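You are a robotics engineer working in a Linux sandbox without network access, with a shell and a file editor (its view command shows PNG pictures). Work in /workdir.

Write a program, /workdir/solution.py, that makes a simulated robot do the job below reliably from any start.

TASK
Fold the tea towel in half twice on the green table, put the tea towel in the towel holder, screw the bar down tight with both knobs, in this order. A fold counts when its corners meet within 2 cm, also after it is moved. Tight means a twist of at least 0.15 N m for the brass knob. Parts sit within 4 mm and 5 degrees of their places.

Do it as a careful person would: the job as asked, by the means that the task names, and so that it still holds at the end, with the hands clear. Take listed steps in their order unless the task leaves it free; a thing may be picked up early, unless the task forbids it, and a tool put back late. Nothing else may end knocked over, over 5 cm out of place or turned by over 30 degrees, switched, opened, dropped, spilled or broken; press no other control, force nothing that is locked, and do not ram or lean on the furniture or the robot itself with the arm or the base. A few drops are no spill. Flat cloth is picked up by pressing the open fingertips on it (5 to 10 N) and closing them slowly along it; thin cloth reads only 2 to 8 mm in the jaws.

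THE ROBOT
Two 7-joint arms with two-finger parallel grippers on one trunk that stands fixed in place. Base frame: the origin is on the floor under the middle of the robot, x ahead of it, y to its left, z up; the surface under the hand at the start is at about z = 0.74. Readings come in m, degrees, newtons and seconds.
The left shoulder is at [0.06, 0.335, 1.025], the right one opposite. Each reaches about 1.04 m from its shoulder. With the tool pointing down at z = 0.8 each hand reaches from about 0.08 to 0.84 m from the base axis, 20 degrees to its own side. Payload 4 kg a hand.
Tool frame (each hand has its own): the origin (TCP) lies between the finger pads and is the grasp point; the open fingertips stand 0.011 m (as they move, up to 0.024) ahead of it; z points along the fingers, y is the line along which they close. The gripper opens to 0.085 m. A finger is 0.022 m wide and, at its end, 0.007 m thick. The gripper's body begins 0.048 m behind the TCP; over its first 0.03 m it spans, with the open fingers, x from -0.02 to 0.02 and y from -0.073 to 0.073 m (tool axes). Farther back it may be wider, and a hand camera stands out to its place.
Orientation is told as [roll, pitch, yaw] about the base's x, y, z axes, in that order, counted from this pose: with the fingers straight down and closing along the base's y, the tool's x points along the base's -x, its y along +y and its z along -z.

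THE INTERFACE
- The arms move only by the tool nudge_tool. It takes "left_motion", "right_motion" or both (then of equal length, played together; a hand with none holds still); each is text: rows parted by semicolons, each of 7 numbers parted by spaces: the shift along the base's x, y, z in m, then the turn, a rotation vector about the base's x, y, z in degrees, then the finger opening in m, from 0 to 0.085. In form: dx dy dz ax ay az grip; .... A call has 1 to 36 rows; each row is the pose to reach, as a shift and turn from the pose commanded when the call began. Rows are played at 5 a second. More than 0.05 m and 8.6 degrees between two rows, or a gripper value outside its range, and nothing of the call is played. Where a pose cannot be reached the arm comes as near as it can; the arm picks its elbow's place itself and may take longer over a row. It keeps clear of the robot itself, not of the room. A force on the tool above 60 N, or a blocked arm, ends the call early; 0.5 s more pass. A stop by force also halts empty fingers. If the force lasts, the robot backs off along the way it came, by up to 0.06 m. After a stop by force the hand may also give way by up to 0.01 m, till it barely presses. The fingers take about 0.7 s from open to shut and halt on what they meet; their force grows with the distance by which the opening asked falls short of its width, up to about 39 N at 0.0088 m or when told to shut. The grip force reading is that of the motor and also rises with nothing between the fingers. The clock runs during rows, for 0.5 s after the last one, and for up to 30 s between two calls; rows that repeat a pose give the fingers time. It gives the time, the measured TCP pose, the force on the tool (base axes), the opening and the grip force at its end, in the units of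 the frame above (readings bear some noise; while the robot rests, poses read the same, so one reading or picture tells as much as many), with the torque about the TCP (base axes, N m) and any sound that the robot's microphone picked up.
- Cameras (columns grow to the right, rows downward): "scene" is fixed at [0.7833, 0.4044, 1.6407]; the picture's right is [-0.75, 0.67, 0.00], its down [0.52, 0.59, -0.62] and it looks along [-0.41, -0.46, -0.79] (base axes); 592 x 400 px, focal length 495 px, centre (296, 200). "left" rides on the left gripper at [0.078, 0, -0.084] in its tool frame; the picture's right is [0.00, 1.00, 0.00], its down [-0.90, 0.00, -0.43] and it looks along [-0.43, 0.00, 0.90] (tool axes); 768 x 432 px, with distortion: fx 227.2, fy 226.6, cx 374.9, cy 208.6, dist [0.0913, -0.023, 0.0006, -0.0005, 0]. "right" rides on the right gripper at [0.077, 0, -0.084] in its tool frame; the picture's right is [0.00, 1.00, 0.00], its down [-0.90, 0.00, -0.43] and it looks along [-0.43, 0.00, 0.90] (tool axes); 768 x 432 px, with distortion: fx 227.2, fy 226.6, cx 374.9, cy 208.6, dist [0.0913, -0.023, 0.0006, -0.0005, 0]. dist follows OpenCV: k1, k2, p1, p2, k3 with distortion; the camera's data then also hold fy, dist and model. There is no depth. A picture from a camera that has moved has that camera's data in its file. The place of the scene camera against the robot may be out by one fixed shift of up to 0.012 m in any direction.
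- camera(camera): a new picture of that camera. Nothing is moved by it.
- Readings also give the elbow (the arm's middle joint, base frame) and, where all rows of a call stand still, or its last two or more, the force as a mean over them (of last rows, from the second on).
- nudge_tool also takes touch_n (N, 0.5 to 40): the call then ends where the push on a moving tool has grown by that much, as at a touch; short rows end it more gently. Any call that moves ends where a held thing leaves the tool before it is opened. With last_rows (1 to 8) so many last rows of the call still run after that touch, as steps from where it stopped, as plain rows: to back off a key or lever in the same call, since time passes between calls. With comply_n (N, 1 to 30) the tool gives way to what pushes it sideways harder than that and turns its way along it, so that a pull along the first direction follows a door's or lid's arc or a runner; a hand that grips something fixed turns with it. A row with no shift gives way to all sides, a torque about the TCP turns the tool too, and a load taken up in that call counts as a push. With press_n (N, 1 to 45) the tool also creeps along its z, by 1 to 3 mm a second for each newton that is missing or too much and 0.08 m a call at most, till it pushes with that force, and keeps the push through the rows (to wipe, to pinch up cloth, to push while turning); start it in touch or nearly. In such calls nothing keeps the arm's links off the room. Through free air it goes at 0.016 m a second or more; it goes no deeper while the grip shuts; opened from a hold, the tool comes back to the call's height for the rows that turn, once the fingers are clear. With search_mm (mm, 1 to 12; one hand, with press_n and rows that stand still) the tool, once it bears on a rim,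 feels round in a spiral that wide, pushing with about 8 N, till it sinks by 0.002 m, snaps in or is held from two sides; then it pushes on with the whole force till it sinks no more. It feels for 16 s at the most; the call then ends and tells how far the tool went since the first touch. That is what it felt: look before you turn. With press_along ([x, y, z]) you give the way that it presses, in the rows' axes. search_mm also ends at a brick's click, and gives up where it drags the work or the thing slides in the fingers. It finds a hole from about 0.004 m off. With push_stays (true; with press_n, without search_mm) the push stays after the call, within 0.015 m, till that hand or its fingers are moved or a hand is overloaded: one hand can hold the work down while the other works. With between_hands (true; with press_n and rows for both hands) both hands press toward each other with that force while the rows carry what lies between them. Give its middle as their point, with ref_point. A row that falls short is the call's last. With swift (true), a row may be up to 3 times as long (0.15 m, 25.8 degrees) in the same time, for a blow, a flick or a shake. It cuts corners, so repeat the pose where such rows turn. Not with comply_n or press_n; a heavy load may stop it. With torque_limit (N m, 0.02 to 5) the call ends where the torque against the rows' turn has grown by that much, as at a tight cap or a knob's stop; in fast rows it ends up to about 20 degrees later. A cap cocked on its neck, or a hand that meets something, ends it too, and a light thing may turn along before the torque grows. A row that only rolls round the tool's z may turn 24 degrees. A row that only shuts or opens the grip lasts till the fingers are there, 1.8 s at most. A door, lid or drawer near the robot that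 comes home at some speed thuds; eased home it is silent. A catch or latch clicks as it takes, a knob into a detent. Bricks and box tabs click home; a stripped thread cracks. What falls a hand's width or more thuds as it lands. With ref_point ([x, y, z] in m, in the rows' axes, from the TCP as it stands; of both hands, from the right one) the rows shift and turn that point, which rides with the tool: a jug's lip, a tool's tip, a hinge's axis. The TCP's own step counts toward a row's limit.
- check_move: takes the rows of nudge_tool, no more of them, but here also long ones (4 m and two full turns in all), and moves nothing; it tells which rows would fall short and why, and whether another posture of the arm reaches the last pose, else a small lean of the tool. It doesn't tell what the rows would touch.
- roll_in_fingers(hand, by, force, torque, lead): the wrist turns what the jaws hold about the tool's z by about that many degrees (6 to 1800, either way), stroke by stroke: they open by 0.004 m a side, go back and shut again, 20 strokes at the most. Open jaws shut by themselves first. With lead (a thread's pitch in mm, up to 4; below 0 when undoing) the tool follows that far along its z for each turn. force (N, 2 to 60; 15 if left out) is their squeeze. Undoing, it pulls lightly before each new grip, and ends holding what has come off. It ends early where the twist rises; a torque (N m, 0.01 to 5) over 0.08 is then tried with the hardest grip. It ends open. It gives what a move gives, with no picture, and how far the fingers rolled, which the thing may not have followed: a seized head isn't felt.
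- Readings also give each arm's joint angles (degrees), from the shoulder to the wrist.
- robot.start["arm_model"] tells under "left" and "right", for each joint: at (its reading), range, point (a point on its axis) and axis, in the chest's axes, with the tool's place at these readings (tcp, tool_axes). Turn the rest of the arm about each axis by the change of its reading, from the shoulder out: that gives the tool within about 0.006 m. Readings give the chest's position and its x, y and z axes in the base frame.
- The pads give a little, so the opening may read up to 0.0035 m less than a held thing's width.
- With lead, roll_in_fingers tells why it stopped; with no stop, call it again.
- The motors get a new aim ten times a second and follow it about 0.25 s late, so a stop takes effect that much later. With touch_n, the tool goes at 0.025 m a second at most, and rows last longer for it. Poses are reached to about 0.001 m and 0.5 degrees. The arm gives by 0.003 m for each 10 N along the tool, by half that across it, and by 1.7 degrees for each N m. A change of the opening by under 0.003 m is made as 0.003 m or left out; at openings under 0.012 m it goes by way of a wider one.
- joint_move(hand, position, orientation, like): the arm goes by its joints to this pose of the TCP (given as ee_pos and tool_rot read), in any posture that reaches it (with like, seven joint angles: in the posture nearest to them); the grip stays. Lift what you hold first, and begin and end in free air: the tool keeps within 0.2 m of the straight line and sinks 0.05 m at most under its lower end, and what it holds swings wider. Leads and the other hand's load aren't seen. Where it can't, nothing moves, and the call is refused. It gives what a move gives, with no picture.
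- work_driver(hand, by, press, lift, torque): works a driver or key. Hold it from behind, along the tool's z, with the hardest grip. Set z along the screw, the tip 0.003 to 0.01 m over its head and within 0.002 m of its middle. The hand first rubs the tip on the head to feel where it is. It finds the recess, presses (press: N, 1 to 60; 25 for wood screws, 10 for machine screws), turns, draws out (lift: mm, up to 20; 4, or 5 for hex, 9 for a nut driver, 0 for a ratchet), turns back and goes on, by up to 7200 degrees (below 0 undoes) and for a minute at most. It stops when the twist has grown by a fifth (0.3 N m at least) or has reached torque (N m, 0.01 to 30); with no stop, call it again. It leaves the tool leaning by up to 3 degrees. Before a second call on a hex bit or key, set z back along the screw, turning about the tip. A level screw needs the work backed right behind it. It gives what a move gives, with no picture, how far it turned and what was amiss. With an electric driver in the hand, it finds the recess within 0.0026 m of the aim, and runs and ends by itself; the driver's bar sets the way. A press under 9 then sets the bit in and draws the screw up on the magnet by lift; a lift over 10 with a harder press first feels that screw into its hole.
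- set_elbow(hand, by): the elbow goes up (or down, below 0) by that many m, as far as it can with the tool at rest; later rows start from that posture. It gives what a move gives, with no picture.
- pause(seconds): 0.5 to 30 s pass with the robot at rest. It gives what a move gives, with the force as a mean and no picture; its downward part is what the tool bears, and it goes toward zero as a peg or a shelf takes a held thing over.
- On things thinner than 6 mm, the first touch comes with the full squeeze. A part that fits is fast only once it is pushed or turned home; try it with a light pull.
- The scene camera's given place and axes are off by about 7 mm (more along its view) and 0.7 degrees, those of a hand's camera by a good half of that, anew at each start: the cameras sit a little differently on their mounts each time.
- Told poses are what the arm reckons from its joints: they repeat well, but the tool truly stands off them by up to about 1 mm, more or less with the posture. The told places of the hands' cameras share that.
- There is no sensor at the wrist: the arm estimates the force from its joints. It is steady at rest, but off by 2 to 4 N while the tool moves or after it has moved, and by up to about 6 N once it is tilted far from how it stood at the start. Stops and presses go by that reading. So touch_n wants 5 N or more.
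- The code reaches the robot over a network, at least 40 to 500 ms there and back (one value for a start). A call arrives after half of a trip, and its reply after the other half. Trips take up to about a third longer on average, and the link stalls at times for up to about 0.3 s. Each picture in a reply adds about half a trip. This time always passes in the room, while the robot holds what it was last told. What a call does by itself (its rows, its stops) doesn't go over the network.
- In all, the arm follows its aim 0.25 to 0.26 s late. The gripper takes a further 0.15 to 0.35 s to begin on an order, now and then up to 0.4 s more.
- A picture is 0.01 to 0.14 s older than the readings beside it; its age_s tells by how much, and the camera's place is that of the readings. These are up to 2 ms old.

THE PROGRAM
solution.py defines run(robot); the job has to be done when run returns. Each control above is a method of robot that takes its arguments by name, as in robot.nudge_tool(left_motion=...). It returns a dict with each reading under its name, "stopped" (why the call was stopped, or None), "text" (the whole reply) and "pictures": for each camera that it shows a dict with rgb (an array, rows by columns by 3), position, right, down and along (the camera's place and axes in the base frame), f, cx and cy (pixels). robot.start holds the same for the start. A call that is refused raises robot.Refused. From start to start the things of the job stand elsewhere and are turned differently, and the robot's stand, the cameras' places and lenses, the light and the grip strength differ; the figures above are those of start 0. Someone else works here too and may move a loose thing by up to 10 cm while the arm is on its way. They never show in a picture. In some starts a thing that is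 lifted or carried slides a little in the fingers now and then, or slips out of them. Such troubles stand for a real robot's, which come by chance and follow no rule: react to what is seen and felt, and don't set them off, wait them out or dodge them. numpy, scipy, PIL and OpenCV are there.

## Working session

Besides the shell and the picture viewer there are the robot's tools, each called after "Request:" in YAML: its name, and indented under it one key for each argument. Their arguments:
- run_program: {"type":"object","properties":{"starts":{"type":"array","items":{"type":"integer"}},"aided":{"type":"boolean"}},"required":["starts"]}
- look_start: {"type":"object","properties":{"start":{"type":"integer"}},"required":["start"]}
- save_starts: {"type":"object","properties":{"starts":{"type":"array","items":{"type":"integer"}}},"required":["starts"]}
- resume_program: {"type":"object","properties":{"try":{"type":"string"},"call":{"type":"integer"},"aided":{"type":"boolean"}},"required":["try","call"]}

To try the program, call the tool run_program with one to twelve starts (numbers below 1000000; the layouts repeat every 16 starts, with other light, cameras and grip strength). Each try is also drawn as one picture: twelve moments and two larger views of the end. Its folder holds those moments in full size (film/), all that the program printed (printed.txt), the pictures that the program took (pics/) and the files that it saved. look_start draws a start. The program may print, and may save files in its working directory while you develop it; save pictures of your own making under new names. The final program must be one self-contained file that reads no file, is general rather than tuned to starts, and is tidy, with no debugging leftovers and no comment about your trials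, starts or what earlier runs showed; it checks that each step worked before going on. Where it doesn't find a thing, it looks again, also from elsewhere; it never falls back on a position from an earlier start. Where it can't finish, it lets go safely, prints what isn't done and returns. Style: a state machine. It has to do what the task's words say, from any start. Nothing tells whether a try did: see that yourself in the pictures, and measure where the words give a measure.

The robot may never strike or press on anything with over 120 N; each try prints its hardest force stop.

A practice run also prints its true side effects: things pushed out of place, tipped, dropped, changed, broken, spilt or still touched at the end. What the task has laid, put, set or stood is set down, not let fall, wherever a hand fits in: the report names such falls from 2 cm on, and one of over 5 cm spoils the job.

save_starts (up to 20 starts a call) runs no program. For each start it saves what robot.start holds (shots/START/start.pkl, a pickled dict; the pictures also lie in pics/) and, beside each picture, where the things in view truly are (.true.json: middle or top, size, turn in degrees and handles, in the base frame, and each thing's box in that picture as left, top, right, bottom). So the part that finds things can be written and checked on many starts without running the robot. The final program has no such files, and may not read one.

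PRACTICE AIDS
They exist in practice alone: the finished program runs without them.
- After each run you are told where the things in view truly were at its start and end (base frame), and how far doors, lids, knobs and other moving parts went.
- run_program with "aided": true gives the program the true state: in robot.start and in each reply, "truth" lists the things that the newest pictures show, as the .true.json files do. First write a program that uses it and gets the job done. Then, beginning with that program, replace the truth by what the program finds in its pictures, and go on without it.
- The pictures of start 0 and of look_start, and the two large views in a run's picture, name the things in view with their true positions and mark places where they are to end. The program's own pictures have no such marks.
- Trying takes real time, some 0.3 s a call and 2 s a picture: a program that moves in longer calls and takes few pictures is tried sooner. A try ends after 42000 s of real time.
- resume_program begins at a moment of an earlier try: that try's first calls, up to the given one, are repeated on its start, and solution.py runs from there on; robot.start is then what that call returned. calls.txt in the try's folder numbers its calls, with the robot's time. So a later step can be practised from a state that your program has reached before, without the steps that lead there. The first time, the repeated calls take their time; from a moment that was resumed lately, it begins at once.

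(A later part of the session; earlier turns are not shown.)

```bash
cd /workdir; ls; ls dev runs | head -100; cat dev/base.py
```

```text
__pycache__
dev
pics
runs
shots
solution.py
start0
summ.py
dev:
base.py
crop.py
cs.sh
e1.py
e10.py
e11.py
e12.py
e13.py
e2.py
e3.py
e4.py
e5.py
e6.py
e7.py
e8.py
e9.py
gp.py
ik.py
lk.py
mont.py
nth.sh
ph.py
rep.py
see0.py
st.py

runs:
002_start0
003_start2
004_start1
004_start4
004_start7
004_start9
005_start1
005_start3
005_start4
005_start6
005_start7
005_start9
006_start0
006_start2
006_start4
006_start6
006_start7
006_start9
007_start0
007_start1
007_start10
007_start11
007_start12
007_start2
007_start4
007_start5
007_start6
007_start7
007_start8
007_start9
008_start0
008_start1
008_start10
008_start11
008_start12
008_start2
008_start4
008_start5
008_start6
008_start7
008_start8
008_start9
009_start0
009_start1
009_start10
009_start11
009_start12
009_start2
009_start4
009_start5
009_start6
009_start7
009_start8
009_start9
010_start0
010_start1
010_start10
010_start11
010_start12
010_start2
010_start4
010_start5
010_start6
010_start7
010_start8
010_start9
011_start0
011_start2
011_start4
011_start7
012_start0
012_start1
import time, pickle
import numpy as np
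import cv2
from scipy.spatial.transform import Rotation as Rot

R0 = np.diag([-1.0, 1.0, -1.0])
def rpy(roll=0, pitch=0, yaw=0):
    return Rot.from_euler('xyz', [roll, pitch, yaw], degrees=True).as_matrix() @ R0
def Rz(a): return Rot.from_euler('z', a, degrees=True).as_matrix()
def Ry(a): return Rot.from_euler('y', a, degrees=True).as_matrix()
def Rx(a): return Rot.from_euler('x', a, degrees=True).as_matrix()
def rv(R): return Rot.from_matrix(R).as_rotvec(degrees=True)
def A(*a): return np.array(a, float)

class Bot:
    def __init__(s, robot):
        s.r = robot
        s.last = robot.start
        s.grip = {h: min(0.085, robot.start[h+'_finger_gap']) for h in ('left','right')}
        s.t0 = time.time()
        s.truth = robot.start.get('truth')
        s.n = 0
    def take(s, out):
        s.n += 1
        if 'left_ee_pos' in out: s.last = out
        if out.get('truth'): s.truth = out['truth']
        return out
    def pos(s, h): return np.array(s.last[h+'_ee_pos'])
    def rot(s, h): return rpy(*s.last[h+'_tool_rot'])
    def force(s, h): return np.array(s.last[h+'_ft_force'])
    def gap(s, h): return s.last[h+'_finger_gap']
    def rows(s, h, poses):
        p0, Q0 = s.pos(h), s.rot(h)
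        return '; '.join(' '.join('%.5f' % v for v in [*(p-p0), *rv(Q @ Q0.T), g]) for p, Q, g in poses)
    def play(s, paths, **kw):
        n = max(len(v) for v in paths.values())
        paths = {h: list(v)+[v[-1]]*(n-len(v)) for h, v in paths.items()}
        for i in range(0, n, 36):
            out = s.take(s.r.nudge_tool(**{h+'_motion': s.rows(h, v[i:i+36]) for h, v in paths.items()}, **kw))
            for h, v in paths.items(): s.grip[h] = v[i:i+36][-1][2]
            for ln in out['text'].split('\n'):
                if not (ln.startswith(('left_','right_','time_s','chest')) or 'joints allow' in ln): print('   NOTE', ln[:300])
            if out['stopped']:
                print('   STOP', out['stopped']); break
        return out
    def line(s, h, p=None, Q=None, g=None, step=0.04, ang=7.5, n=None, frm=None):
        p0, Q0, g0 = frm or (s.pos(h), s.rot(h), s.grip[h])
        p = p0 if p is None else np.array(p, float); Q = Q0 if Q is None else Q; g = g0 if g is None else g
        w = rv(Q @ Q0.T)
        n = n or int(max(1, np.ceil(np.linalg.norm(p-p0)/step), np.ceil(np.linalg.norm(w)/ang)))
        return [(p0+(p-p0)*t, Rot.from_rotvec(w*t, degrees=True).as_matrix() @ Q0, g0+(g-g0)*t) for t in np.arange(1, n+1)/n]
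    def go(s, step=0.04, **targets):
        kw = {k: targets.pop(k) for k in list(targets) if k not in ('left','right')}
        n = max(len(s.line(h, *t, step=step)) for h, t in targets.items())
        return s.play({h: s.line(h, *t, n=n) for h, t in targets.items()}, **kw)
    def jmove(s, h, p, Q, like):
        r = Rot.from_matrix(Q @ R0.T).as_euler('xyz', degrees=True)
        return s.take(s.r.joint_move(hand=h, position=[float(v) for v in p], orientation=[float(v) for v in r], like=[float(v) for v in like]))
    def cam(s, c):
        out = s.take(s.r.camera(camera=c))
        return out['pictures'][c]
    def show(s, tag=''):
        L = s.last
        print('[%d] %s t=%.1f real=%.0f' % (s.n, tag, L['time_s'], time.time()-s.t0))
        for h in ('left','right'):
            print('    ', h, L[h+'_ee_pos'], L[h+'_tool_rot'], 'F', L[h+'_ft_force'], 'gap', L[h+'_finger_gap'], L[h+'_gripper_force'], 'q', [round(q) for q in L[h+'_joint angles']])
    def things(s, name):
        T = s.truth['things'] if isinstance(s.truth, dict) else s.truth
        return [t for t in T if t['name'] == name]
    def corners(s, tag=''):
        t = s.things('tea towel')
        if t: print('  ', tag, 'corners', t[0]['own_corners'], 'top', t[0]['top_z'], {k: v for k, v in t[0].items() if k not in ('name','corners','own_corners','top_z','box')})
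        return np.array(t[0]['own_corners']) if t else None

def tcp(tip, Q, ahead=0.024):
    return np.array(tip, float) - ahead*Q[:, 2]

UP = A(0,0,1)
def unit(v): return np.array(v, float)/np.linalg.norm(v)
def turn(axis, deg): return Rot.from_rotvec(unit(axis)*deg, degrees=True).as_matrix()
def reach(g):
    return 0.0571*np.sqrt(1-((g/2-0.0049)/0.0571)**2) - 0.0329
def variant(robot):
    p = tuple(np.round(robot.start['left_ee_pos'], 2))
    T = {(0.4372,0.1425,1.0709):0,(0.5267,0.1335,0.9947):1,(0.5184,0.1629,1.0357):2,(0.5128,0.1804,1.0087):3,(0.5354,0.092,1.008):4,(0.4545,0.0672,1.0749):5,(0.5368,0.0847,0.9867):6,(0.4517,0.0847,1.043):7,(0.4483,0.1018,1.0784):8,(0.44,0.1324,1.0466):9,(0.5344,0.0993,1.003):10,(0.5162,0.1693,1.0172):11,(0.4449,0.1135,1.0445):12,(0.4484,0.1034,1.0747):13,(0.4525,0.0786,1.0308):14}
    return T[min(T, key=lambda k: np.linalg.norm(np.array(k)-robot.start['left_ee_pos']))]
def pinch(b, spec, g=0.04, still=True, press=8, z0=0.742, pics=False, nclose=None, slow=1):
    """spec: hand -> (point of the inner pad, outward direction, orientation)"""
    hs = list(spec)
    mid = {h: A(*(p[:2]+o[:2]*g/2), z0) for h, (p, o, Q) in spec.items()}
    b.go(**{h: (tcp(mid[h]+UP*0.05, spec[h][2]), spec[h][2], g) for h in hs}); b.show('above')
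    b.go(step=0.015, **{h: (tcp(mid[h]+UP*0.001, spec[h][2]), spec[h][2], g) for h in hs})
    b.play({h: b.line(h, n=6) for h in hs}, press_n=press); b.show('pressed')
    n = nclose or int(round(g/0.004))
    paths = {}
    for h in hs:
        p0, Q0, o = b.pos(h), b.rot(h), spec[h][1]
        paths[h] = [(p0 - (o*(g-gg)/2 if still else 0) - Q0[:,2]*(reach(gg)-reach(g)), Q0, gg) for gg in np.linspace(g, 0, n+1)[1:]]
        paths[h] = [r for r in paths[h] for _ in range(slow)] + paths[h][-1:]*2
    b.play(paths); b.show('shut'); b.corners('shut')
    if pics:
        for h in hs: b.cam(h)
def release(b, hs, out, g=0.03):
    """open so that the lower finger stays, then back out"""
    paths = {}
    for h in hs:
        p0, Q0 = b.pos(h), b.rot(h)
        y = Q0[:,1]*np.sign(Q0[2,1])
        paths[h] = [(p0+y*gg/2, Q0, gg) for gg in np.linspace(b.gap(h), g, 5)[1:]]
        p1 = paths[h][-1][0]
        paths[h] += [(p1, Q0, g)]*2
        paths[h] += [(p1+out*t*0.03+UP*0.012*t, Q0, g) for t in (0.25,0.5,0.75,1)]
        paths[h] += [(p1+out*0.03+UP*(0.012+0.03*t), Q0, g) for t in (1,2)]
    b.play(paths)

def tail():
    print('.'*10+' '*2500)
def home(b):
    b.jmove('right', [0.42,-0.20,0.98], rpy(0,0,180), [20,20,0,100,0,60,-20])
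    b.jmove('left', [0.42,0.22,0.98], rpy(0,0,180), [17,20,0,100,0,60,-17])
```

```bash
cd /workdir/dev; cat e13.py; cat see0.py; cat lk.py
```

```text
H = ('left','right')
ZT = 0.74
def run(robot):
    try: main(robot)
    except Exception:
        import traceback; print(traceback.format_exc())
    pickle.dump(LOOKS, open('looks.pkl','wb'))
    tail()
def tip(b, h): return b.pos(h)+0.024*b.rot(h)[:,2]
def tilt(u, deg): return turn(np.cross(UP, u), deg)
def quad(b): return np.array(b.things('tea towel')[0]['corners'])
def roll_home(b):
    paths = {}
    for h, y in (('left',0.22),('right',-0.2)):
        q7 = b.last[h+'_joint angles'][6]
        s = np.sign(q7)*(1 if h == 'left' else -1)
        Q = b.rot(h)
        paths[h] = [(b.pos(h), Rz(s*a) @ Q, 0.085) for a in np.linspace(0,180,9)[1:]]
    b.play(paths)
def grip(b, pts, u, Q, g, lean=2, slow=1, press=8, zt=ZT, k=1):
    """pts: where the inner pad goes; u: inward"""
    Qp = {h: tilt(u, -lean) @ Q[h] for h in H}
    mid = {h: A(*(pts[h][:2]-u[:2]*g/2), zt) for h in H}
    b.go(**{h: (tcp(mid[h]+UP*0.05, Qp[h]), Qp[h], g) for h in H}); b.show('above')
    b.go(step=0.015, **{h: (tcp(mid[h]+UP*0.003, Qp[h], reach(g)), Qp[h], g) for h in H})
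    b.play({h: b.line(h, n=6) for h in H}, press_n=press); b.show('pressed')
    n = int(round(g/0.004)); paths = {}
    for h in H:
        p0, Q0 = b.pos(h), b.rot(h)
        rows = [(p0 + k*u*(g-gg)/2 + UP*(reach(gg)-reach(g)-(g-gg)/2*np.sin(np.radians(lean))), Q0, gg) for gg in np.linspace(g, 0, n+1)[1:]]
        paths[h] = [r for r in rows for _ in range(slow)] + rows[-1:]*2
    b.play(paths); b.show('shut'); b.corners('shut')
def pose(p, u, th, Q, g=0):
    Qh = tilt(u, th) @ Q
    return (tcp(p, Qh), Qh, g)
def lay(b, end, u, Q, th, n=16, th0=0):
    paths = {}
    for h in end:
        p0 = tip(b, h); d = end[h]-p0; al = d @ u
        paths[h] = [pose(p0 + (d-al*u)*t + u*al*(1-(1-t)**1.25), u, th0+(th-th0)*t, Q[h]) for t in np.linspace(0,1,n+1)[1:]]
    return b.play(paths)
def let_go(b, u, Q, th, g=0.024, sweep=0.04, rise=0.004, hs=H):
    paths = {}
    for h in hs:
        p0 = tip(b, h); s = np.sin(np.radians(th))
        rows = [pose(p0 + UP*gg/2*s, u, th, Q[h], gg) for gg in (0.012, 0.018, g, g)]
        rows += [pose(p0 + u*sweep*t + UP*(g/2*np.sin(np.radians(th*(1-t)))+rise*t), u, th*(1-t), Q[h], g) for t in np.linspace(0,1,7)[1:]]
        rows += [pose(p0 + u*sweep + UP*z, u, 0, Q[h], g) for z in (0.015,0.04,0.07,0.1)]
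        paths[h] = rows
    return b.play(paths)

def grip2(b, pts, u, Q, g, t, press=10, slow=2, lmax=16, hs=H):
    """the inner pad stays on the cloth (t thick) at pts, the outer one scrapes the table"""
    lean = lambda gg: min(lmax, np.degrees(np.arcsin(min(1, t/(gg+0.007)))))
    def at(P, h, gg):
        Qh = tilt(u, -lean(gg)) @ Q[h]; out = -Qh[:,1]*np.sign(Qh[:,1] @ u)
        return P + out*gg/2 - Qh[:,2]*reach(gg), Qh
    P = {h: A(*pts[h][:2], ZT+t) for h in hs}
    b.go(**{h: (*at(P[h]+UP*0.05, h, g), g) for h in hs}); b.show('above')
    b.go(step=0.015, **{h: (*at(P[h]+UP*0.003, h, g), g) for h in hs})
    b.play({h: b.line(h, n=7) for h in hs}, press_n=press); b.show('pressed')
    print('    torque', [b.last[h+'_wrist_torque'] for h in hs])
    G = list(np.linspace(g, 0, int(round(g/0.004))+1)); paths = {}
    for h in hs:
        p0, Q0 = b.pos(h), b.rot(h); pa, Qa = at(P[h], h, g)
        arm = np.interp(np.arange(1, (len(G)-1)*slow+4)/slow, np.arange(len(G)), G)
        cmd = [G[min(len(G)-1, (i+1)//slow+1)] for i in range(len(arm))]
        paths[h] = []
        for ga, gc in zip(arm, cmd):
            p, Qh = at(P[h], h, max(ga, 0.006))
            paths[h].append((p0+p-pa, Qh @ Qa.T @ Q0, gc))
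    b.play(paths); b.show('shut'); b.corners('shut')
    return -lean(0.006)

LOOKS = []
def keep(b, tag, h, p):
    p = dict(p); p['png'] = cv2.imencode('.png', p.pop('rgb'))[1].tobytes()
    LOOKS.append(dict(tag=tag, hand=h, pic=p, truth=b.truth, pos={k: b.pos(k) for k in H}, rot={k: b.rot(k) for k in H}, gap={k: b.gap(k) for k in H}))
def look(b, tag, hs=H):
    for h in hs: keep(b, tag, h, b.cam(h))
def dab(b, h, pts, Q, zt, stroke=None, press=4):
    for p in pts:
        m = A(p[0], p[1], zt)
        b.go(**{h: (tcp(m+UP*0.035, Q), Q, 0)}); b.go(step=0.012, **{h: (tcp(m+UP*0.002, Q), Q, 0)})
        if press: b.play({h: b.line(h, n=5)}, press_n=press)
        p0, Q0 = b.pos(h), b.rot(h); s = A(0,0,0) if stroke is None else stroke
        rows = [] if stroke is None else [(p0+s*f, Q0, 0) for f in np.linspace(0,1,9)[1:]]
        b.play({h: rows+[(p0+s+UP*z, Q0, 0) for z in (0.005,0.015,0.035)]}); b.corners('dab')

def let_go2(b, u, Q, th, mode, hs=H):
    paths = {}
    for h in hs:
        p0 = tip(b, h); t = np.radians(th[h]); s, c = np.sin(t), np.cos(t)
        side = UP*s - u*c; back = UP*c + u*s
        g = {'up': 0.034, 'axis': 0.028, 'level': 0.03}[mode]
        rows = [pose(p0 + side*(gg-0.006)/2, u, th[h], Q[h], gg) for gg in (0.014, 0.022, g, g, g)]
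        p1 = p0 + side*(g-0.006)/2
        if mode == 'up': rows += [pose(p1 + UP*z, u, th[h], Q[h], g) for z in (0.006,0.012,0.02,0.03,0.045,0.06)]; p2 = p1+UP*0.06
        if mode == 'axis': rows += [pose(p1 + back*z, u, th[h], Q[h], g) for z in (0.006,0.012,0.02,0.03,0.045,0.06)]; p2 = p1+back*0.06
        if mode == 'level': rows += [pose(p1 + u*z + UP*z*0.25, u, th[h]*(1-(0 if h == 'left' else z/0.06)), Q[h], g) for z in (0.006,0.012,0.02,0.03,0.045,0.06)]; p2 = p1+u*0.06+UP*0.015
        t0 = 0 if (mode == 'level' and h == 'right') else th[h]
        rows += [pose(p2 + (p0+UP*0.11-p2)*f, u, t0*(1-f), Q[h], g) for f in np.linspace(0,1,7)[1:]]
        paths[h] = rows
    return b.play(paths)
def trailing(b):
    q = quad(b); q = q[np.argsort(-q[:,1])[:2]]; q = q[np.argsort(q[:,0])]; d = q[1]-q[0]
    a = np.degrees(np.arctan2(d[1], d[0])); print('   TRAIL', round(a,1), q.mean(0).round(3)); return a, q.mean(0)

def grip3(b, pts, u, Q, g, t, press, lmax, hs, slow=2):
    lean = lambda gg: min(lmax, np.degrees(np.arcsin(min(1, t/(gg+0.007)))))
    def at(P, h, gg):
        Qh = tilt(u, -lean(gg)) @ Q[h]; out = -Qh[:,1]*np.sign(Qh[:,1] @ u)
        return P + out*gg/2 - Qh[:,2]*reach(gg), Qh
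    P = {h: A(*pts[h][:2], ZT+t) for h in hs}
    b.go(**{h: (*at(P[h]+UP*0.03, h, g), g) for h in hs})
    b.go(step=0.015, **{h: (*at(P[h]+UP*0.002, h, g), g) for h in hs})
    b.play({h: b.line(h, n=7) for h in hs}, press_n=press)
    F0 = [b.force(h)[2] for h in hs]
    G = list(np.linspace(g, 0, int(round(g/0.004))+1)); paths = {}; back = {}
    for h in hs:
        p0, Q0 = b.pos(h), b.rot(h); pa, Qa = at(P[h], h, g)
        arm = np.interp(np.arange(1, (len(G)-1)*slow+4)/slow, np.arange(len(G)), G)
        cmd = [G[min(len(G)-1, (i+1)//slow+1)] for i in range(len(arm))]
        paths[h] = []
        for ga, gc in zip(arm, cmd):
            p, Qh = at(P[h], h, max(ga, 0.006))
            paths[h].append((p0+p-pa, Qh @ Qa.T @ Q0, gc))
        back[h] = []
        for gg in np.linspace(0.014, g+0.006, 7):
            p, Qh = at(P[h], h, gg); back[h].append((p0+p-pa+UP*0.0005, Qh @ Qa.T @ Q0, gg))
        p, Qh, gg = back[h][-1]
        back[h] += [(p+UP*z, Qh, gg) for z in (0, 0.005, 0.015, 0.03)]
    b.play(paths)
    print('   PINCH', t, press, lmax, round(g,3), 'F0', F0, 'F1', [b.force(h)[2] for h in hs], 'gaps', [round(1000*b.gap(h),1) for h in hs])
    return -lean(0.006), back
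def main(robot):
    b = Bot(robot); v = variant(robot)
    d, d2, lean, slow, ins = 0.039, 0.04, 2.5, 1, 0.036
    i1 = (0.018, 0.028)[v//6]; i2 = 0.028; fr = 0.32; pre = 8
    print('variant', v, i1)
    c = b.corners(); C = {'left': c[2], 'right': c[3]}; sg = {'left':1,'right':-1}
    roll_home(b)
    # fold 1
    u = A(1,0,0); Q = {h: rpy(0,0,180+90*sg[h]) for h in H}
    grip(b, {h: C[h]+A(d,-ins*sg[h],0) for h in H}, u, Q, d+0.008, lean, slow)
    p = {h: tip(b,h) for h in H}; sh = 0.03; xp = 0.342; th = 17
    o = b.play({h: [pose(A(p[h][0]+(xp-p[h][0])*t*t, p[h][1]+sh*min(1,1.5*t), ZT+0.2*t), u, 0, Q[h]) for t in np.linspace(0,1,13)[1:]] + [pose(A(xp+0.07*t, p[h][1]+sh, ZT+0.2), u, 0, Q[h]) for t in (0.25,0.5,0.75,1)] for h in H})
    c = b.corners('top')
    if o['stopped']: return
    far = {'left': c[1], 'right': c[0]}
    lay(b, {h: A(far[h][0]-d+0.008, far[h][1]-ins*sg[h]+0.004, ZT+0.008) for h in H}, u, Q, th); b.corners('laid')
    let_go(b, u, Q, th); c = b.corners('FOLD1')
    q = quad(b); print(q.tolist())
    # fold 2
    Q = {h: rpy(0,0,180) for h in H}; u = A(0,1,0)
    def where():
        q = quad(b); c = b.corners('now'); xf = min(c[1][0], c[2][0]); near = q[np.argsort(q[:,0])[:2]]; nr = near[np.argmin(near[:,1])]
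        return {'left': A(xf-i2, c[0][1], 0)+u*d2, 'right': A(nr[0]+i1, nr[1], 0)+u*d2}
    W = where()
    b.go(left=(A(W['left'][0],0.17,0.9), Q['left'], 0.085), right=(A(W['right'][0],W['right'][1]-0.04,0.87), Q['right'], 0.085))
    V = [(.0028,8,7),(.0038,8,7),(.0028,15,5),(.0038,15,5),(.002,10,3),(.005,10,9)]
    for k in range(9):
        t, pr, lm = V[(v+k) % 6] if k < 6 else V[3]
        _, back = grip3(b, where(), u, Q, d2+0.008, t, pr, lm, H); look(b, 'shut2_%d' % k, ('right',))
        if k >= 5 and min(b.gap(h) for h in H) > 0.0055: break
        if k < 8: b.play(back)
    p = {h: tip(b,h) for h in H}; L = 0.1565-d2; pull = 0.045
    o = b.play({h: [pose(p[h]-u*pull*t+UP*(L+0.012)*t, u, 0, Q[h]) for t in np.linspace(0,1,10)[1:]] + [pose(p[h]-u*pull+u*0.07*t+UP*(L+0.012), u, 0, Q[h]) for t in np.linspace(0,1,5)[1:]] for h in H})
    look(b, 'top2'); c = b.corners('top2')
    if o['stopped']: return
    low = (c[1]+c[2])/2
    dx = low[0]-i2-p['left'][0]; T = {'left': 22, 'right': 22}
    lay(b, {h: A(p[h][0]+dx, low[1], ZT+0.011)-u*(d2-0.008) for h in H}, u, Q, 22, n=12); b.corners('laid2')
    let_go2(b, u, Q, T, 'up')
    look(b, 'fold2'); c = b.corners('FOLD2')
    q = quad(b); print(q.tolist())
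    # transfer
    ui = A(0,1,0); u = -ui; h = 'right'; hs = (h,); Qr = Q[h]
    def crease():
        q = quad(b); b.corners('now'); e = q[np.argsort(q[:,1])[:2]]; e = e[np.argsort(e[:,0])]
        return e[0]+(e[1]-e[0])*fr, q[:,0].mean()
    E, xm = crease()
    b.go(left=(A(0.56,0.2,0.92), Q['left'], 0.085), right=(A(E[0],E[1]-0.02,0.87), Qr, 0.085)); look(b, 'pre3')
    b.go(left=(A(0.58,0.25,0.94), Q['left'], 0.085))
    V = [(.005,10,16,.035),(.004,15,8,.035),(.005,15,8,.045),(.0065,10,25,.035),(.0045,20,6,.04),(.004,10,16,.045)]
    for k in range(6):
        t, pr, lm, d3 = V[(v+k) % 6]; E, xm = crease()
        th3, back = grip3(b, {h: E+ui*d3}, ui, Q, d3+0.012, t, pr, lm, hs); th3 = -th3; look(b, 'shut3_%d' % k, hs)
        if k >= 3 and 0.0045 < b.gap(h) < 0.0105: break
        if k < 5: b.play(back)
    P = tip(b,h); dx = 0.515-xm
    o = b.play({h: [pose(P+u*0.05*t+A(dx*t,0,0.055*t), u, th3+(30-th3)*t, Qr) for t in np.linspace(0,1,9)[1:]]})
    c = b.corners('top3')
    if o['stopped']: return
    X = P[0]+dx; yaw = -pre
    def at(y, z, th): return pose(A(X, y, z), Rz(yaw) @ u, th, Rz(yaw) @ Qr)
    b.go(step=0.015, right=at(-0.16, 0.80, 30)); b.go(left=(A(0.55,0.10,0.95), Q['left'], 0.085)); look(b, 'over', ('left',)); c = b.corners('over')
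    a, m = trailing(b); yaw = np.clip(yaw-a, -20, 10); X += np.clip(0.515-m[0]-0.002*a, -0.02, 0.02)
    ye = max(-0.33, -0.16 + (-0.19-m[1]))
    b.go(step=0.012, right=at(-0.23, 0.795, 30)); b.go(step=0.01, right=at(ye+0.03, 0.775, 25)); look(b, 'nearly', ('left',)); c = b.corners('nearly')
    a, m = trailing(b); yaw = np.clip(yaw-a, -20, 10)
    ye = max(-0.35, ye+0.03 + min(0, -0.195-m[1]))
    b.go(step=0.008, right=at(ye, 0.766, 25)); b.corners('laid3'); print('   YAW', yaw, ye)
    let_go(b, Rz(yaw) @ u, {h: Rz(yaw) @ Qr}, 25, g=0.02, sweep=0.004, rise=0.008, hs=hs); c = b.corners('PUT'); trailing(b)
    print(quad(b).tolist())
    b.go(left=(A(0.45,0.25,0.97), Q['left'], 0.085), right=(A(0.49,-0.265,0.93), Qr, 0.085)); look(b, 'put', hs)
    for k in range(2):
        b.go(right=(A(c[1][0]-0.09,c[1][1]-0.02,0.86), Qr, 0.085)); look(b, 'corner3' if k == 0 else 'corner4', hs); c = b.corners('seen')
        s = c[1:].mean(0)-c[0]; s[2] = 0
        if np.linalg.norm(s) < 0.01 and c[0,2]-c[1,2] < 0.012: break
        dab(b, h, [c[0]+A(-0.035,-0.03,0)], Qr, 0.752, stroke=s, press=3); c = b.corners('FIXED')
import numpy as np, cv2
class View:
    def __init__(s, pic):
        s.rgb = pic['rgb']; s.c = np.array(pic['position'], float)
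        s.R = np.array([pic['right'], pic['down'], pic['along']], float)
        s.K = np.array([[pic['f'],0,pic['cx']],[0,pic.get('fy',pic['f']),pic['cy']],[0,0,1.]])
        s.dist = np.array(pic.get('dist', np.zeros(5)), float)
    def project(s, P):
        q = (np.asarray(P, float)-s.c) @ s.R.T
        z = np.maximum(q[...,2], 1e-6); x = q[...,0]/z; y = q[...,1]/z
        r2 = x*x+y*y; k1,k2,p1,p2,k3 = s.dist
        k = 1+r2*(k1+r2*(k2+r2*k3))
        u = x*k+2*p1*x*y+p2*(r2+2*x*x); v = y*k+p1*(r2+2*y*y)+2*p2*x*y
        px = np.stack([s.K[0,0]*u+s.K[0,2], s.K[1,1]*v+s.K[1,2]], -1)
        px[r2 > 3.3] = -1e4
        return px
    def ortho(s, x0, x1, y0, y1, z, res=0.001):
        X, Y = np.meshgrid(np.arange(x1, x0, -res), np.arange(y1, y0, -res), indexing='ij')
        px = s.project(np.stack([X, Y, np.full_like(X, z)], -1)).astype(np.float32)
        return cv2.remap(s.rgb, px[...,0], px[...,1], cv2.INTER_CUBIC)
import pickle, numpy as np, cv2
def load(run):
    L = pickle.load(open('/workdir/runs/%s/looks.pkl' % run, 'rb'))
    for l in L: l['pic']['rgb'] = cv2.imdecode(np.frombuffer(l['pic'].pop('png'), np.uint8), 1)
    return L
def get(L, tag, hand): return [l for l in L if l['tag'] == tag and l['hand'] == hand][0]
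def sheet(ims, cols, out='/tmp/m.png'):
    h = max(i.shape[0] for i in ims); w = max(i.shape[1] for i in ims); rows = -(-len(ims)//cols)
    M = np.zeros((rows*h, cols*w, 3), np.uint8)
    for k, i in enumerate(ims):
        if i.ndim == 2: i = np.dstack([i]*3)
        M[k//cols*h:k//cols*h+i.shape[0], k%cols*w:k%cols*w+i.shape[1]] = i
    cv2.imwrite(out, M[:, :, ::-1])
```

```bash
cd /workdir/dev; cat e10.py; echo ------; sed -n '/^def main/,$p' e11.py; echo -----; sed -n '/^def main/,$p' e12.py
```

```text
H = ('left','right')
ZT = 0.74
def run(robot):
    try: main(robot)
    except Exception:
        import traceback; print(traceback.format_exc())
    tail()
def tip(b, h): return b.pos(h)+0.024*b.rot(h)[:,2]
def tilt(u, deg): return turn(np.cross(UP, u), deg)
def quad(b): return np.array(b.things('tea towel')[0]['corners'])
def roll_home(b):
    paths = {}
    for h, y in (('left',0.22),('right',-0.2)):
        q7 = b.last[h+'_joint angles'][6]
        s = np.sign(q7)*(1 if h == 'left' else -1)
        Q = b.rot(h)
        paths[h] = [(b.pos(h), Rz(s*a) @ Q, 0.085) for a in np.linspace(0,180,9)[1:]]
    b.play(paths)

def note(b, o):
    b.take(o)
    for ln in o['text'].split('\n'):
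        if not (ln.startswith(('left_','right_','time_s','chest')) or 'joints allow' in ln): print('   NOTE', ln[:400])
def rs(b, tag):
    L = b.last; print('  ', tag, 't=%.0f' % L['time_s'], L['right_ee_pos'], L['right_tool_rot'], 'F', L['right_ft_force'], 'T', L['right_wrist_torque'], 'gap', L['right_finger_gap'], 'q7', L['right_joint angles'][6])
def tr(b, name):
    print('   TRUE', [(t['centre'], t['yaw'], t['tilt']) for t in b.things(name)])
def main(robot):
    b = Bot(robot); v = variant(robot); h = 'right'
    off, dyaw, koff, lead = {0:((0,0),0,(0,0),1.0),2:((0,.0015),0,(.002,0),0.8),4:((.003,0),0,(0,.004),1.25),7:((0,0),0.8,(.001,.001),1.0)}[v]
    print('variant', v, off, dyaw, koff, lead)
    print([l for l in robot.start['text'].split('\n') if 'allow' in l], [j['range'] for j in robot.start['arm_model']['right']['joints']] if 'joints' in robot.start['arm_model']['right'] else list(robot.start['arm_model']['right'])[:9])
    bar = b.things('holder bar')[0]; knobs = [t['centre'] for t in b.things('brass knob')]
    roll_home(b)
    Ql = Rx(-35) @ rpy(0,0,180)
    b.go(left=(A(0.50,0.02,0.93), Ql, 0.085))
    yaw = (bar['yaw']+90) % 180-90; Q = rpy(0,0,180+yaw); c = A(*bar['centre'][:2], 0.767)
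    b.go(right=(c+UP*0.08, Q, 0.045)); b.go(step=0.02, right=(c, Q, 0.045))
    b.play({h: [(b.pos(h), b.rot(h), g) for g in (0.03,0.02,0,0)]}); rs(b, 'bar held'); tr(b, 'holder bar')
    b.go(step=0.02, right=(c+UP*0.09, Q, 0))
    Q = rpy(0,0,180+dyaw); c = A(0.515+off[0], -0.265+off[1], 0.805+0.027+0.008)
    b.go(right=(c+UP*0.01, Q, 0)); b.go(right=(c, Q, 0)); b.cam('left'); b.cam('right'); rs(b, 'over'); tr(b, 'holder bar')
    b.go(step=0.005, right=(c-UP*0.06, Q, 0), touch_n=7); rs(b, 'down'); tr(b, 'holder bar')
    if b.pos(h)[2] > 0.82:
        b.play({h: b.line(h, n=6)}, press_n=8, search_mm=5); rs(b, 'searched'); tr(b, 'holder bar')
        b.go(step=0.005, right=(b.pos(h)-UP*0.05, b.rot(h), 0), touch_n=7); rs(b, 'down'); tr(b, 'holder bar')
    b.play({h: [(b.pos(h), b.rot(h), g) for g in (0.03,0.04,0.04)]}); b.go(step=0.02, right=(b.pos(h)+UP*0.08, b.rot(h), 0.04)); b.cam('left'); b.cam('right'); tr(b, 'holder bar')
    for k, sx in zip(knobs, (0.373, 0.657)):
        Q = rpy(0,0,180); c = A(k[0], k[1], 0.767)
        b.go(right=(A(k[0]-0.03, k[1], 0.87), Q, 0.04)); b.go(right=(c+UP*0.03, Q, 0.04)); b.go(step=0.015, right=(c, Q, 0.04))
        b.play({h: [(b.pos(h), b.rot(h), g) for g in (0.03,0.02,0,0)]}); rs(b, 'knob held'); tr(b, 'brass knob')
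        b.go(step=0.02, right=(c+A(-0.02,0,0.09), Q, 0))
        c = A(sx+koff[0], -0.265+koff[1], 0.805+0.027+0.005)
        b.go(right=(c+UP*0.02, Q, 0)); b.go(right=(c, Q, 0)); b.cam('right'); rs(b, 'over'); tr(b, 'brass knob')
        b.go(step=0.004, right=(c-UP*0.025, Q, 0), touch_n=5); rs(b, 'down'); tr(b, 'brass knob')
        b.play({h: b.line(h, n=6)}, press_n=8, search_mm=6); rs(b, 'searched'); tr(b, 'brass knob')
        for i in range(6):
            o = robot.roll_in_fingers(hand=h, by=720 if i == 0 else 1800, force=15, torque=0.25, lead=lead); note(b, o); rs(b, 'rolled'); tr(b, 'brass knob')
            if 'tight' in o['text'] or 'twist' in o['text'] or o['stopped']: break
        b.go(step=0.02, right=(b.pos(h)+UP*0.07, b.rot(h), 0.04)); b.cam('right'); b.cam('left')
------
def main(robot):
    b = Bot(robot); v = variant(robot)
    d, d2, lean, slow, ins = 0.039, 0.04, 2.5, 1, 0.036
    i2, pat, fr, pre, d3 = {0:(.03,'pat',.3,8,.035),1:(.04,'pat',.3,12,.035),2:(.03,'hover',.35,8,.035),3:(.04,'hover',.35,5,.035),4:(.03,'pat2',.25,14,.035),5:(.04,'pat2',.3,8,.04),6:(.03,'pat',.3,8,.04),7:(.04,'hover',.3,8,.03),8:(.045,'pat',.35,8,.04),
       9:(.045,'hover',.25,10,.04),10:(.045,'pat2',.3,10,.035),11:(.04,'pat',.3,10,.035)}[v]
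    print('variant', v, i2, pat, fr, pre, d3); print([ (k, robot.start[k]) for k in robot.start if 'allow' in k])
    for h in H: keep(b, 'start', h, robot.start['pictures'][h])
    c = b.corners(); C = {'left': c[2], 'right': c[3]}; sg = {'left':1,'right':-1}
    S = {h: np.sign(b.last[h+'_joint angles'][6])*sg[h] for h in H}
    for k, (a0, a1, P) in enumerate(((0, 90, {'left': A(0.6,0.22,0.95), 'right': A(0.56,-0.12,0.95)}), (90, 180, {'left': A(0.55,0.16,0.9), 'right': A(0.55,-0.12,0.97)}))):
        b.play({h: [(b.pos(h)+(P[h]-b.pos(h))*t, rpy(0,0,S[h]*(a0+(a1-a0)*t)), 0.085) for t in np.linspace(0,1,13)[1:]] for h in H}); look(b, 'survey%d' % k)
    print([ (k, b.last[k]) for k in b.last if 'allow' in k])
    # fold 1
    u = A(1,0,0); Q = {h: rpy(0,0,180+90*sg[h]) for h in H}
    b.go(**{h: (A(C[h][0]+0.015, C[h][1]-ins*sg[h], 0.84), Q[h], 0.047) for h in H}); look(b, 'pre1')
    grip(b, {h: C[h]+A(d,-ins*sg[h],0) for h in H}, u, Q, d+0.008, lean, slow)
    p = {h: tip(b,h) for h in H}; sh = 0.035; xp = 0.342; th = 17
    o = b.play({h: [pose(A(p[h][0]+(xp-p[h][0])*t*t, p[h][1]+sh*min(1,1.5*t), ZT+0.2*t), u, 0, Q[h]) for t in np.linspace(0,1,13)[1:]] + [pose(A(xp+0.07*t, p[h][1]+sh, ZT+0.2), u, 0, Q[h]) for t in (0.25,0.5,0.75,1)] for h in H})
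    look(b, 'top1'); c = b.corners('top')
    if o['stopped']: return
    far = {'left': c[1], 'right': c[0]}
    lay(b, {h: A(far[h][0]-d+0.006, far[h][1]-ins*sg[h], ZT+0.008) for h in H}, u, Q, th); b.corners('laid')
    let_go(b, u, Q, th); look(b, 'fold1'); c = b.corners('FOLD1')
    q = quad(b); print(q.tolist())
    # fold 2
    xn, xf = q[:,0].min(), min(c[1][0], c[2][0]); Q = {h: rpy(0,0,180) for h in H}; i1 = 0.018
    yl = min(c[0][1], c[3][1]); u = A(0,1,0)
    b.go(left=(A(xf-i2,0.17,0.9), Q['left'], 0.085), right=(A(xn+i1,yl,0.87), Q['right'], 0.085)); look(b, 'pre2')
    grip2(b, {'left': A(xf-i2, yl, 0)+u*d2, 'right': A(xn+i1, yl, 0)+u*d2}, u, Q, d2+0.008, 0.0028, press=8, lmax=7)
    p = {h: tip(b,h) for h in H}; L = 0.1565-d2
    o = b.play({h: [pose(p[h]-u*0.02*t+UP*(L+0.012)*t, u, 0, Q[h]) for t in np.linspace(0,1,9)[1:]] + [pose(p[h]-u*0.02+u*0.07*t+UP*(L+0.012), u, 0, Q[h]) for t in np.linspace(0,1,5)[1:]] for h in H})
    look(b, 'top2'); c = b.corners('top2')
    if o['stopped']: return
    low = (c[1]+c[2])/2
    dx = low[0]-i2-p['left'][0]+0.002; th2 = 18
    lay(b, {h: A(p[h][0]+dx, low[1], ZT+0.011)-u*(d2-0.005) for h in H}, u, Q, th2, n=12); b.corners('laid2')
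    let_go(b, u, Q, th2); look(b, 'fold2'); c = b.corners('FOLD2')
    b.go(right=(A(0.45,-0.2,0.95), Q['right'], 0.085)); look(b, 'holder', ('right',))
    k = c[0]
    if pat == 'pat': dab(b, 'left', [k+A(-0.02,-0.022,0)], Q['left'], ZT+0.005)
    if pat == 'pat2': dab(b, 'left', [k+A(-0.012,-0.008,0)], Q['left'], ZT+0.005)
    if pat == 'hover': dab(b, 'left', [k+A(-0.018,-0.055,0)], Q['left'], ZT+0.006, stroke=A(0,0.065,0), press=0)
    b.go(left=(A(k[0]-0.078,k[1]-0.02,0.84), Q['left'], 0.085)); look(b, 'corner2', ('left',)); c = b.corners('FIXED')
    q = quad(b); print(q.tolist())
    # transfer
    xn, xf = q[:,0].min(), c[:,0].min()
    ui = A(0,1,0); u = -ui; h = 'right'; hs = (h,)
    X = xn+(xf-xn)*fr; ye = q[:,1].min(); Qr = Q[h]
    b.go(left=(A(0.6,0.28,0.92), Q['left'], 0.085), right=(A(X,ye,0.87), Qr, 0.085)); look(b, 'pre3')
    th3 = -grip2(b, {h: A(X, ye, 0)+ui*d3}, ui, Q, d3+0.012, 0.005, hs=hs, lmax=16)
    P = tip(b,h); dx = 0.515-(xn+xf)/2
    o = b.play({h: [pose(P+u*0.05*t+A(dx*t,0,0.055*t), u, th3+(30-th3)*t, Qr) for t in np.linspace(0,1,9)[1:]]})
    c = b.corners('top3')
    if o['stopped']: return
    def at(y, z, th, yaw): return pose(A(P[0]+dx, y, z), Rz(yaw) @ u, th, Rz(yaw) @ Qr)
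    b.go(step=0.015, right=at(-0.2, 0.80, 30, -pre)); b.go(left=(A(0.55,0.08,0.95), Q['left'], 0.085)); look(b, 'over'); c = b.corners('over'); print(quad(b).tolist())
    ye = -0.2 + (-0.186-c[1:,1].mean())
    b.go(step=0.01, right=at(ye+0.02, 0.772, 25, -pre)); look(b, 'nearly'); c = b.corners('nearly'); print(quad(b).tolist())
    ye = ye+0.02 + min(0, -0.187-c[1:,1].mean())
    b.go(step=0.008, right=at(ye, 0.766, 25, -pre)); b.corners('laid3')
    let_go(b, Rz(-pre) @ u, {h: Rz(-pre) @ Qr}, 25, g=0.02, sweep=0.008, rise=0.008, hs=hs); c = b.corners('PUT')
    print(quad(b).tolist())
    b.go(left=(A(0.45,0.25,0.97), Q['left'], 0.085), right=(A(0.48,-0.265,0.93), Qr, 0.085)); look(b, 'put', hs)
    b.go(right=(A(c[1][0]-0.078,c[1][1]-0.02,0.86), Qr, 0.085)); look(b, 'corner3', hs)
    b.go(right=(A(0.657-0.077,-0.265,0.865), Qr, 0.085)); look(b, 'studfar', hs)
    b.go(right=(A(0.373-0.06,-0.265,0.865), Qr, 0.085)); look(b, 'studnear', hs)
-----
def main(robot):
    b = Bot(robot); v = variant(robot)
    d, d2, lean, slow, ins = 0.039, 0.04, 2.5, 1, 0.036
    mode = ('old','up','axis','level')[v % 4]; fr, d3 = ((.3,.03),(.25,.03),(.3,.025))[v//4]; pre = 6
    i1, i2 = 0.038, 0.025
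    print('variant', v, mode, fr, d3)
    c = b.corners(); C = {'left': c[2], 'right': c[3]}; sg = {'left':1,'right':-1}
    roll_home(b)
    # fold 1
    u = A(1,0,0); Q = {h: rpy(0,0,180+90*sg[h]) for h in H}
    grip(b, {h: C[h]+A(d,-ins*sg[h],0) for h in H}, u, Q, d+0.008, lean, slow)
    p = {h: tip(b,h) for h in H}; sh = 0.03; xp = 0.342; th = 17
    o = b.play({h: [pose(A(p[h][0]+(xp-p[h][0])*t*t, p[h][1]+sh*min(1,1.5*t), ZT+0.2*t), u, 0, Q[h]) for t in np.linspace(0,1,13)[1:]] + [pose(A(xp+0.07*t, p[h][1]+sh, ZT+0.2), u, 0, Q[h]) for t in (0.25,0.5,0.75,1)] for h in H})
    c = b.corners('top')
    if o['stopped']: return
    far = {'left': c[1], 'right': c[0]}
    lay(b, {h: A(far[h][0]-d+0.008, far[h][1]-ins*sg[h], ZT+0.008) for h in H}, u, Q, th); b.corners('laid')
    let_go(b, u, Q, th); c = b.corners('FOLD1')
    q = quad(b); print(q.tolist())
    # fold 2
    xn, xf = q[:,0].min(), min(c[1][0], c[2][0]); Q = {h: rpy(0,0,180) for h in H}
    yl = min(c[0][1], c[3][1]); u = A(0,1,0)
    b.go(left=(A(xf-i2,0.17,0.9), Q['left'], 0.085), right=(A(xn+i1,yl,0.87), Q['right'], 0.085))
    grip2(b, {'left': A(xf-i2, yl, 0)+u*d2, 'right': A(xn+i1, yl, 0)+u*d2}, u, Q, d2+0.008, 0.0028, press=8, lmax=7)
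    p = {h: tip(b,h) for h in H}; L = 0.1565-d2; pull = 0.055
    o = b.play({h: [pose(p[h]-u*pull*t+UP*(L+0.012)*t, u, 0, Q[h]) for t in np.linspace(0,1,10)[1:]] + [pose(p[h]-u*pull+u*0.07*t+UP*(L+0.012), u, 0, Q[h]) for t in np.linspace(0,1,5)[1:]] for h in H})
    look(b, 'top2'); c = b.corners('top2')
    if o['stopped']: return
    low = (c[1]+c[2])/2
    dx = low[0]-i2-p['left'][0]+0.002; T = {'left': 40 if mode in ('axis','level') else 22, 'right': 22}
    paths = {}
    for h in H:
        p0 = tip(b, h); e = A(p[h][0]+dx, low[1], ZT+(0.013 if T[h] > 30 else 0.011))-u*(d2-0.003); D = e-p0; al = D @ u
        paths[h] = [pose(p0 + (D-al*u)*t + u*al*(1-(1-t)**1.25), u, T[h]*t, Q[h]) for t in np.linspace(0,1,13)[1:]]
    b.play(paths); b.corners('laid2')
    if mode == 'old': let_go(b, u, Q, 22)
    else: let_go2(b, u, Q, T, mode)
    look(b, 'fold2'); c = b.corners('FOLD2')
    q = quad(b); print(q.tolist())
    # transfer
    xn, xf = q[:,0].min(), c[:,0].min()
    ui = A(0,1,0); u = -ui; h = 'right'; hs = (h,)
    X = xn+(xf-xn)*fr; ye = q[:,1].min(); Qr = Q[h]
    b.go(left=(A(0.56,0.2,0.92), Q['left'], 0.085), right=(A(X,ye-0.02,0.87), Qr, 0.085)); look(b, 'pre3')
    b.go(left=(A(0.58,0.25,0.94), Q['left'], 0.085))
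    th3 = -grip2(b, {h: A(X, ye, 0)+ui*d3}, ui, Q, d3+0.012, 0.005, hs=hs, lmax=16)
    P = tip(b,h); dx = 0.515-(xn+xf)/2
    o = b.play({h: [pose(P+u*0.05*t+A(dx*t,0,0.055*t), u, th3+(30-th3)*t, Qr) for t in np.linspace(0,1,9)[1:]]})
    c = b.corners('top3')
    if o['stopped']: return
    X = P[0]+dx; yaw = -pre
    def at(y, z, th): return pose(A(X, y, z), Rz(yaw) @ u, th, Rz(yaw) @ Qr)
    b.go(step=0.015, right=at(-0.15, 0.80, 30)); b.go(left=(A(0.55,0.10,0.95), Q['left'], 0.085)); look(b, 'over', ('left',)); c = b.corners('over')
    a, m = trailing(b); yaw = np.clip(yaw-a, -30, 15)
    b.go(step=0.012, right=at(-0.22, 0.80, 30)); look(b, 'over2', ('left',)); c = b.corners('over2')
    a, m = trailing(b); yaw = np.clip(yaw-a, -30, 15); X += np.clip(0.515-m[0], -0.02, 0.02)
    ye = -0.22 + (-0.187-m[1])
    b.go(step=0.01, right=at(ye+0.02, 0.772, 25)); look(b, 'nearly', ('left',)); c = b.corners('nearly')
    a, m = trailing(b); yaw = np.clip(yaw-a, -30, 15)
    ye = ye+0.02 + min(0, -0.187-m[1])
    b.go(step=0.008, right=at(ye, 0.766, 25)); b.corners('laid3'); print('   YAW', yaw)
    let_go(b, Rz(yaw) @ u, {h: Rz(yaw) @ Qr}, 25, g=0.02, sweep=0.008, rise=0.008, hs=hs); c = b.corners('PUT'); trailing(b)
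    print(quad(b).tolist())
    b.go(left=(A(0.45,0.25,0.97), Q['left'], 0.085), right=(A(0.49,-0.265,0.93), Qr, 0.085)); look(b, 'put', hs)
    for k in range(2):
        b.go(right=(A(c[1][0]-0.09,c[1][1]-0.02,0.86), Qr, 0.085)); look(b, 'corner3' if k == 0 else 'corner4', hs); c = b.corners('seen')
        s = c[1:].mean(0)-c[0]; s[2] = 0
        if np.linalg.norm(s) < 0.01 and c[0,2]-c[1,2] < 0.012: break
        dab(b, h, [c[0]+A(-0.035,-0.03,0)], Qr, 0.752, stroke=s, press=3); c = b.corners('FIXED')
```

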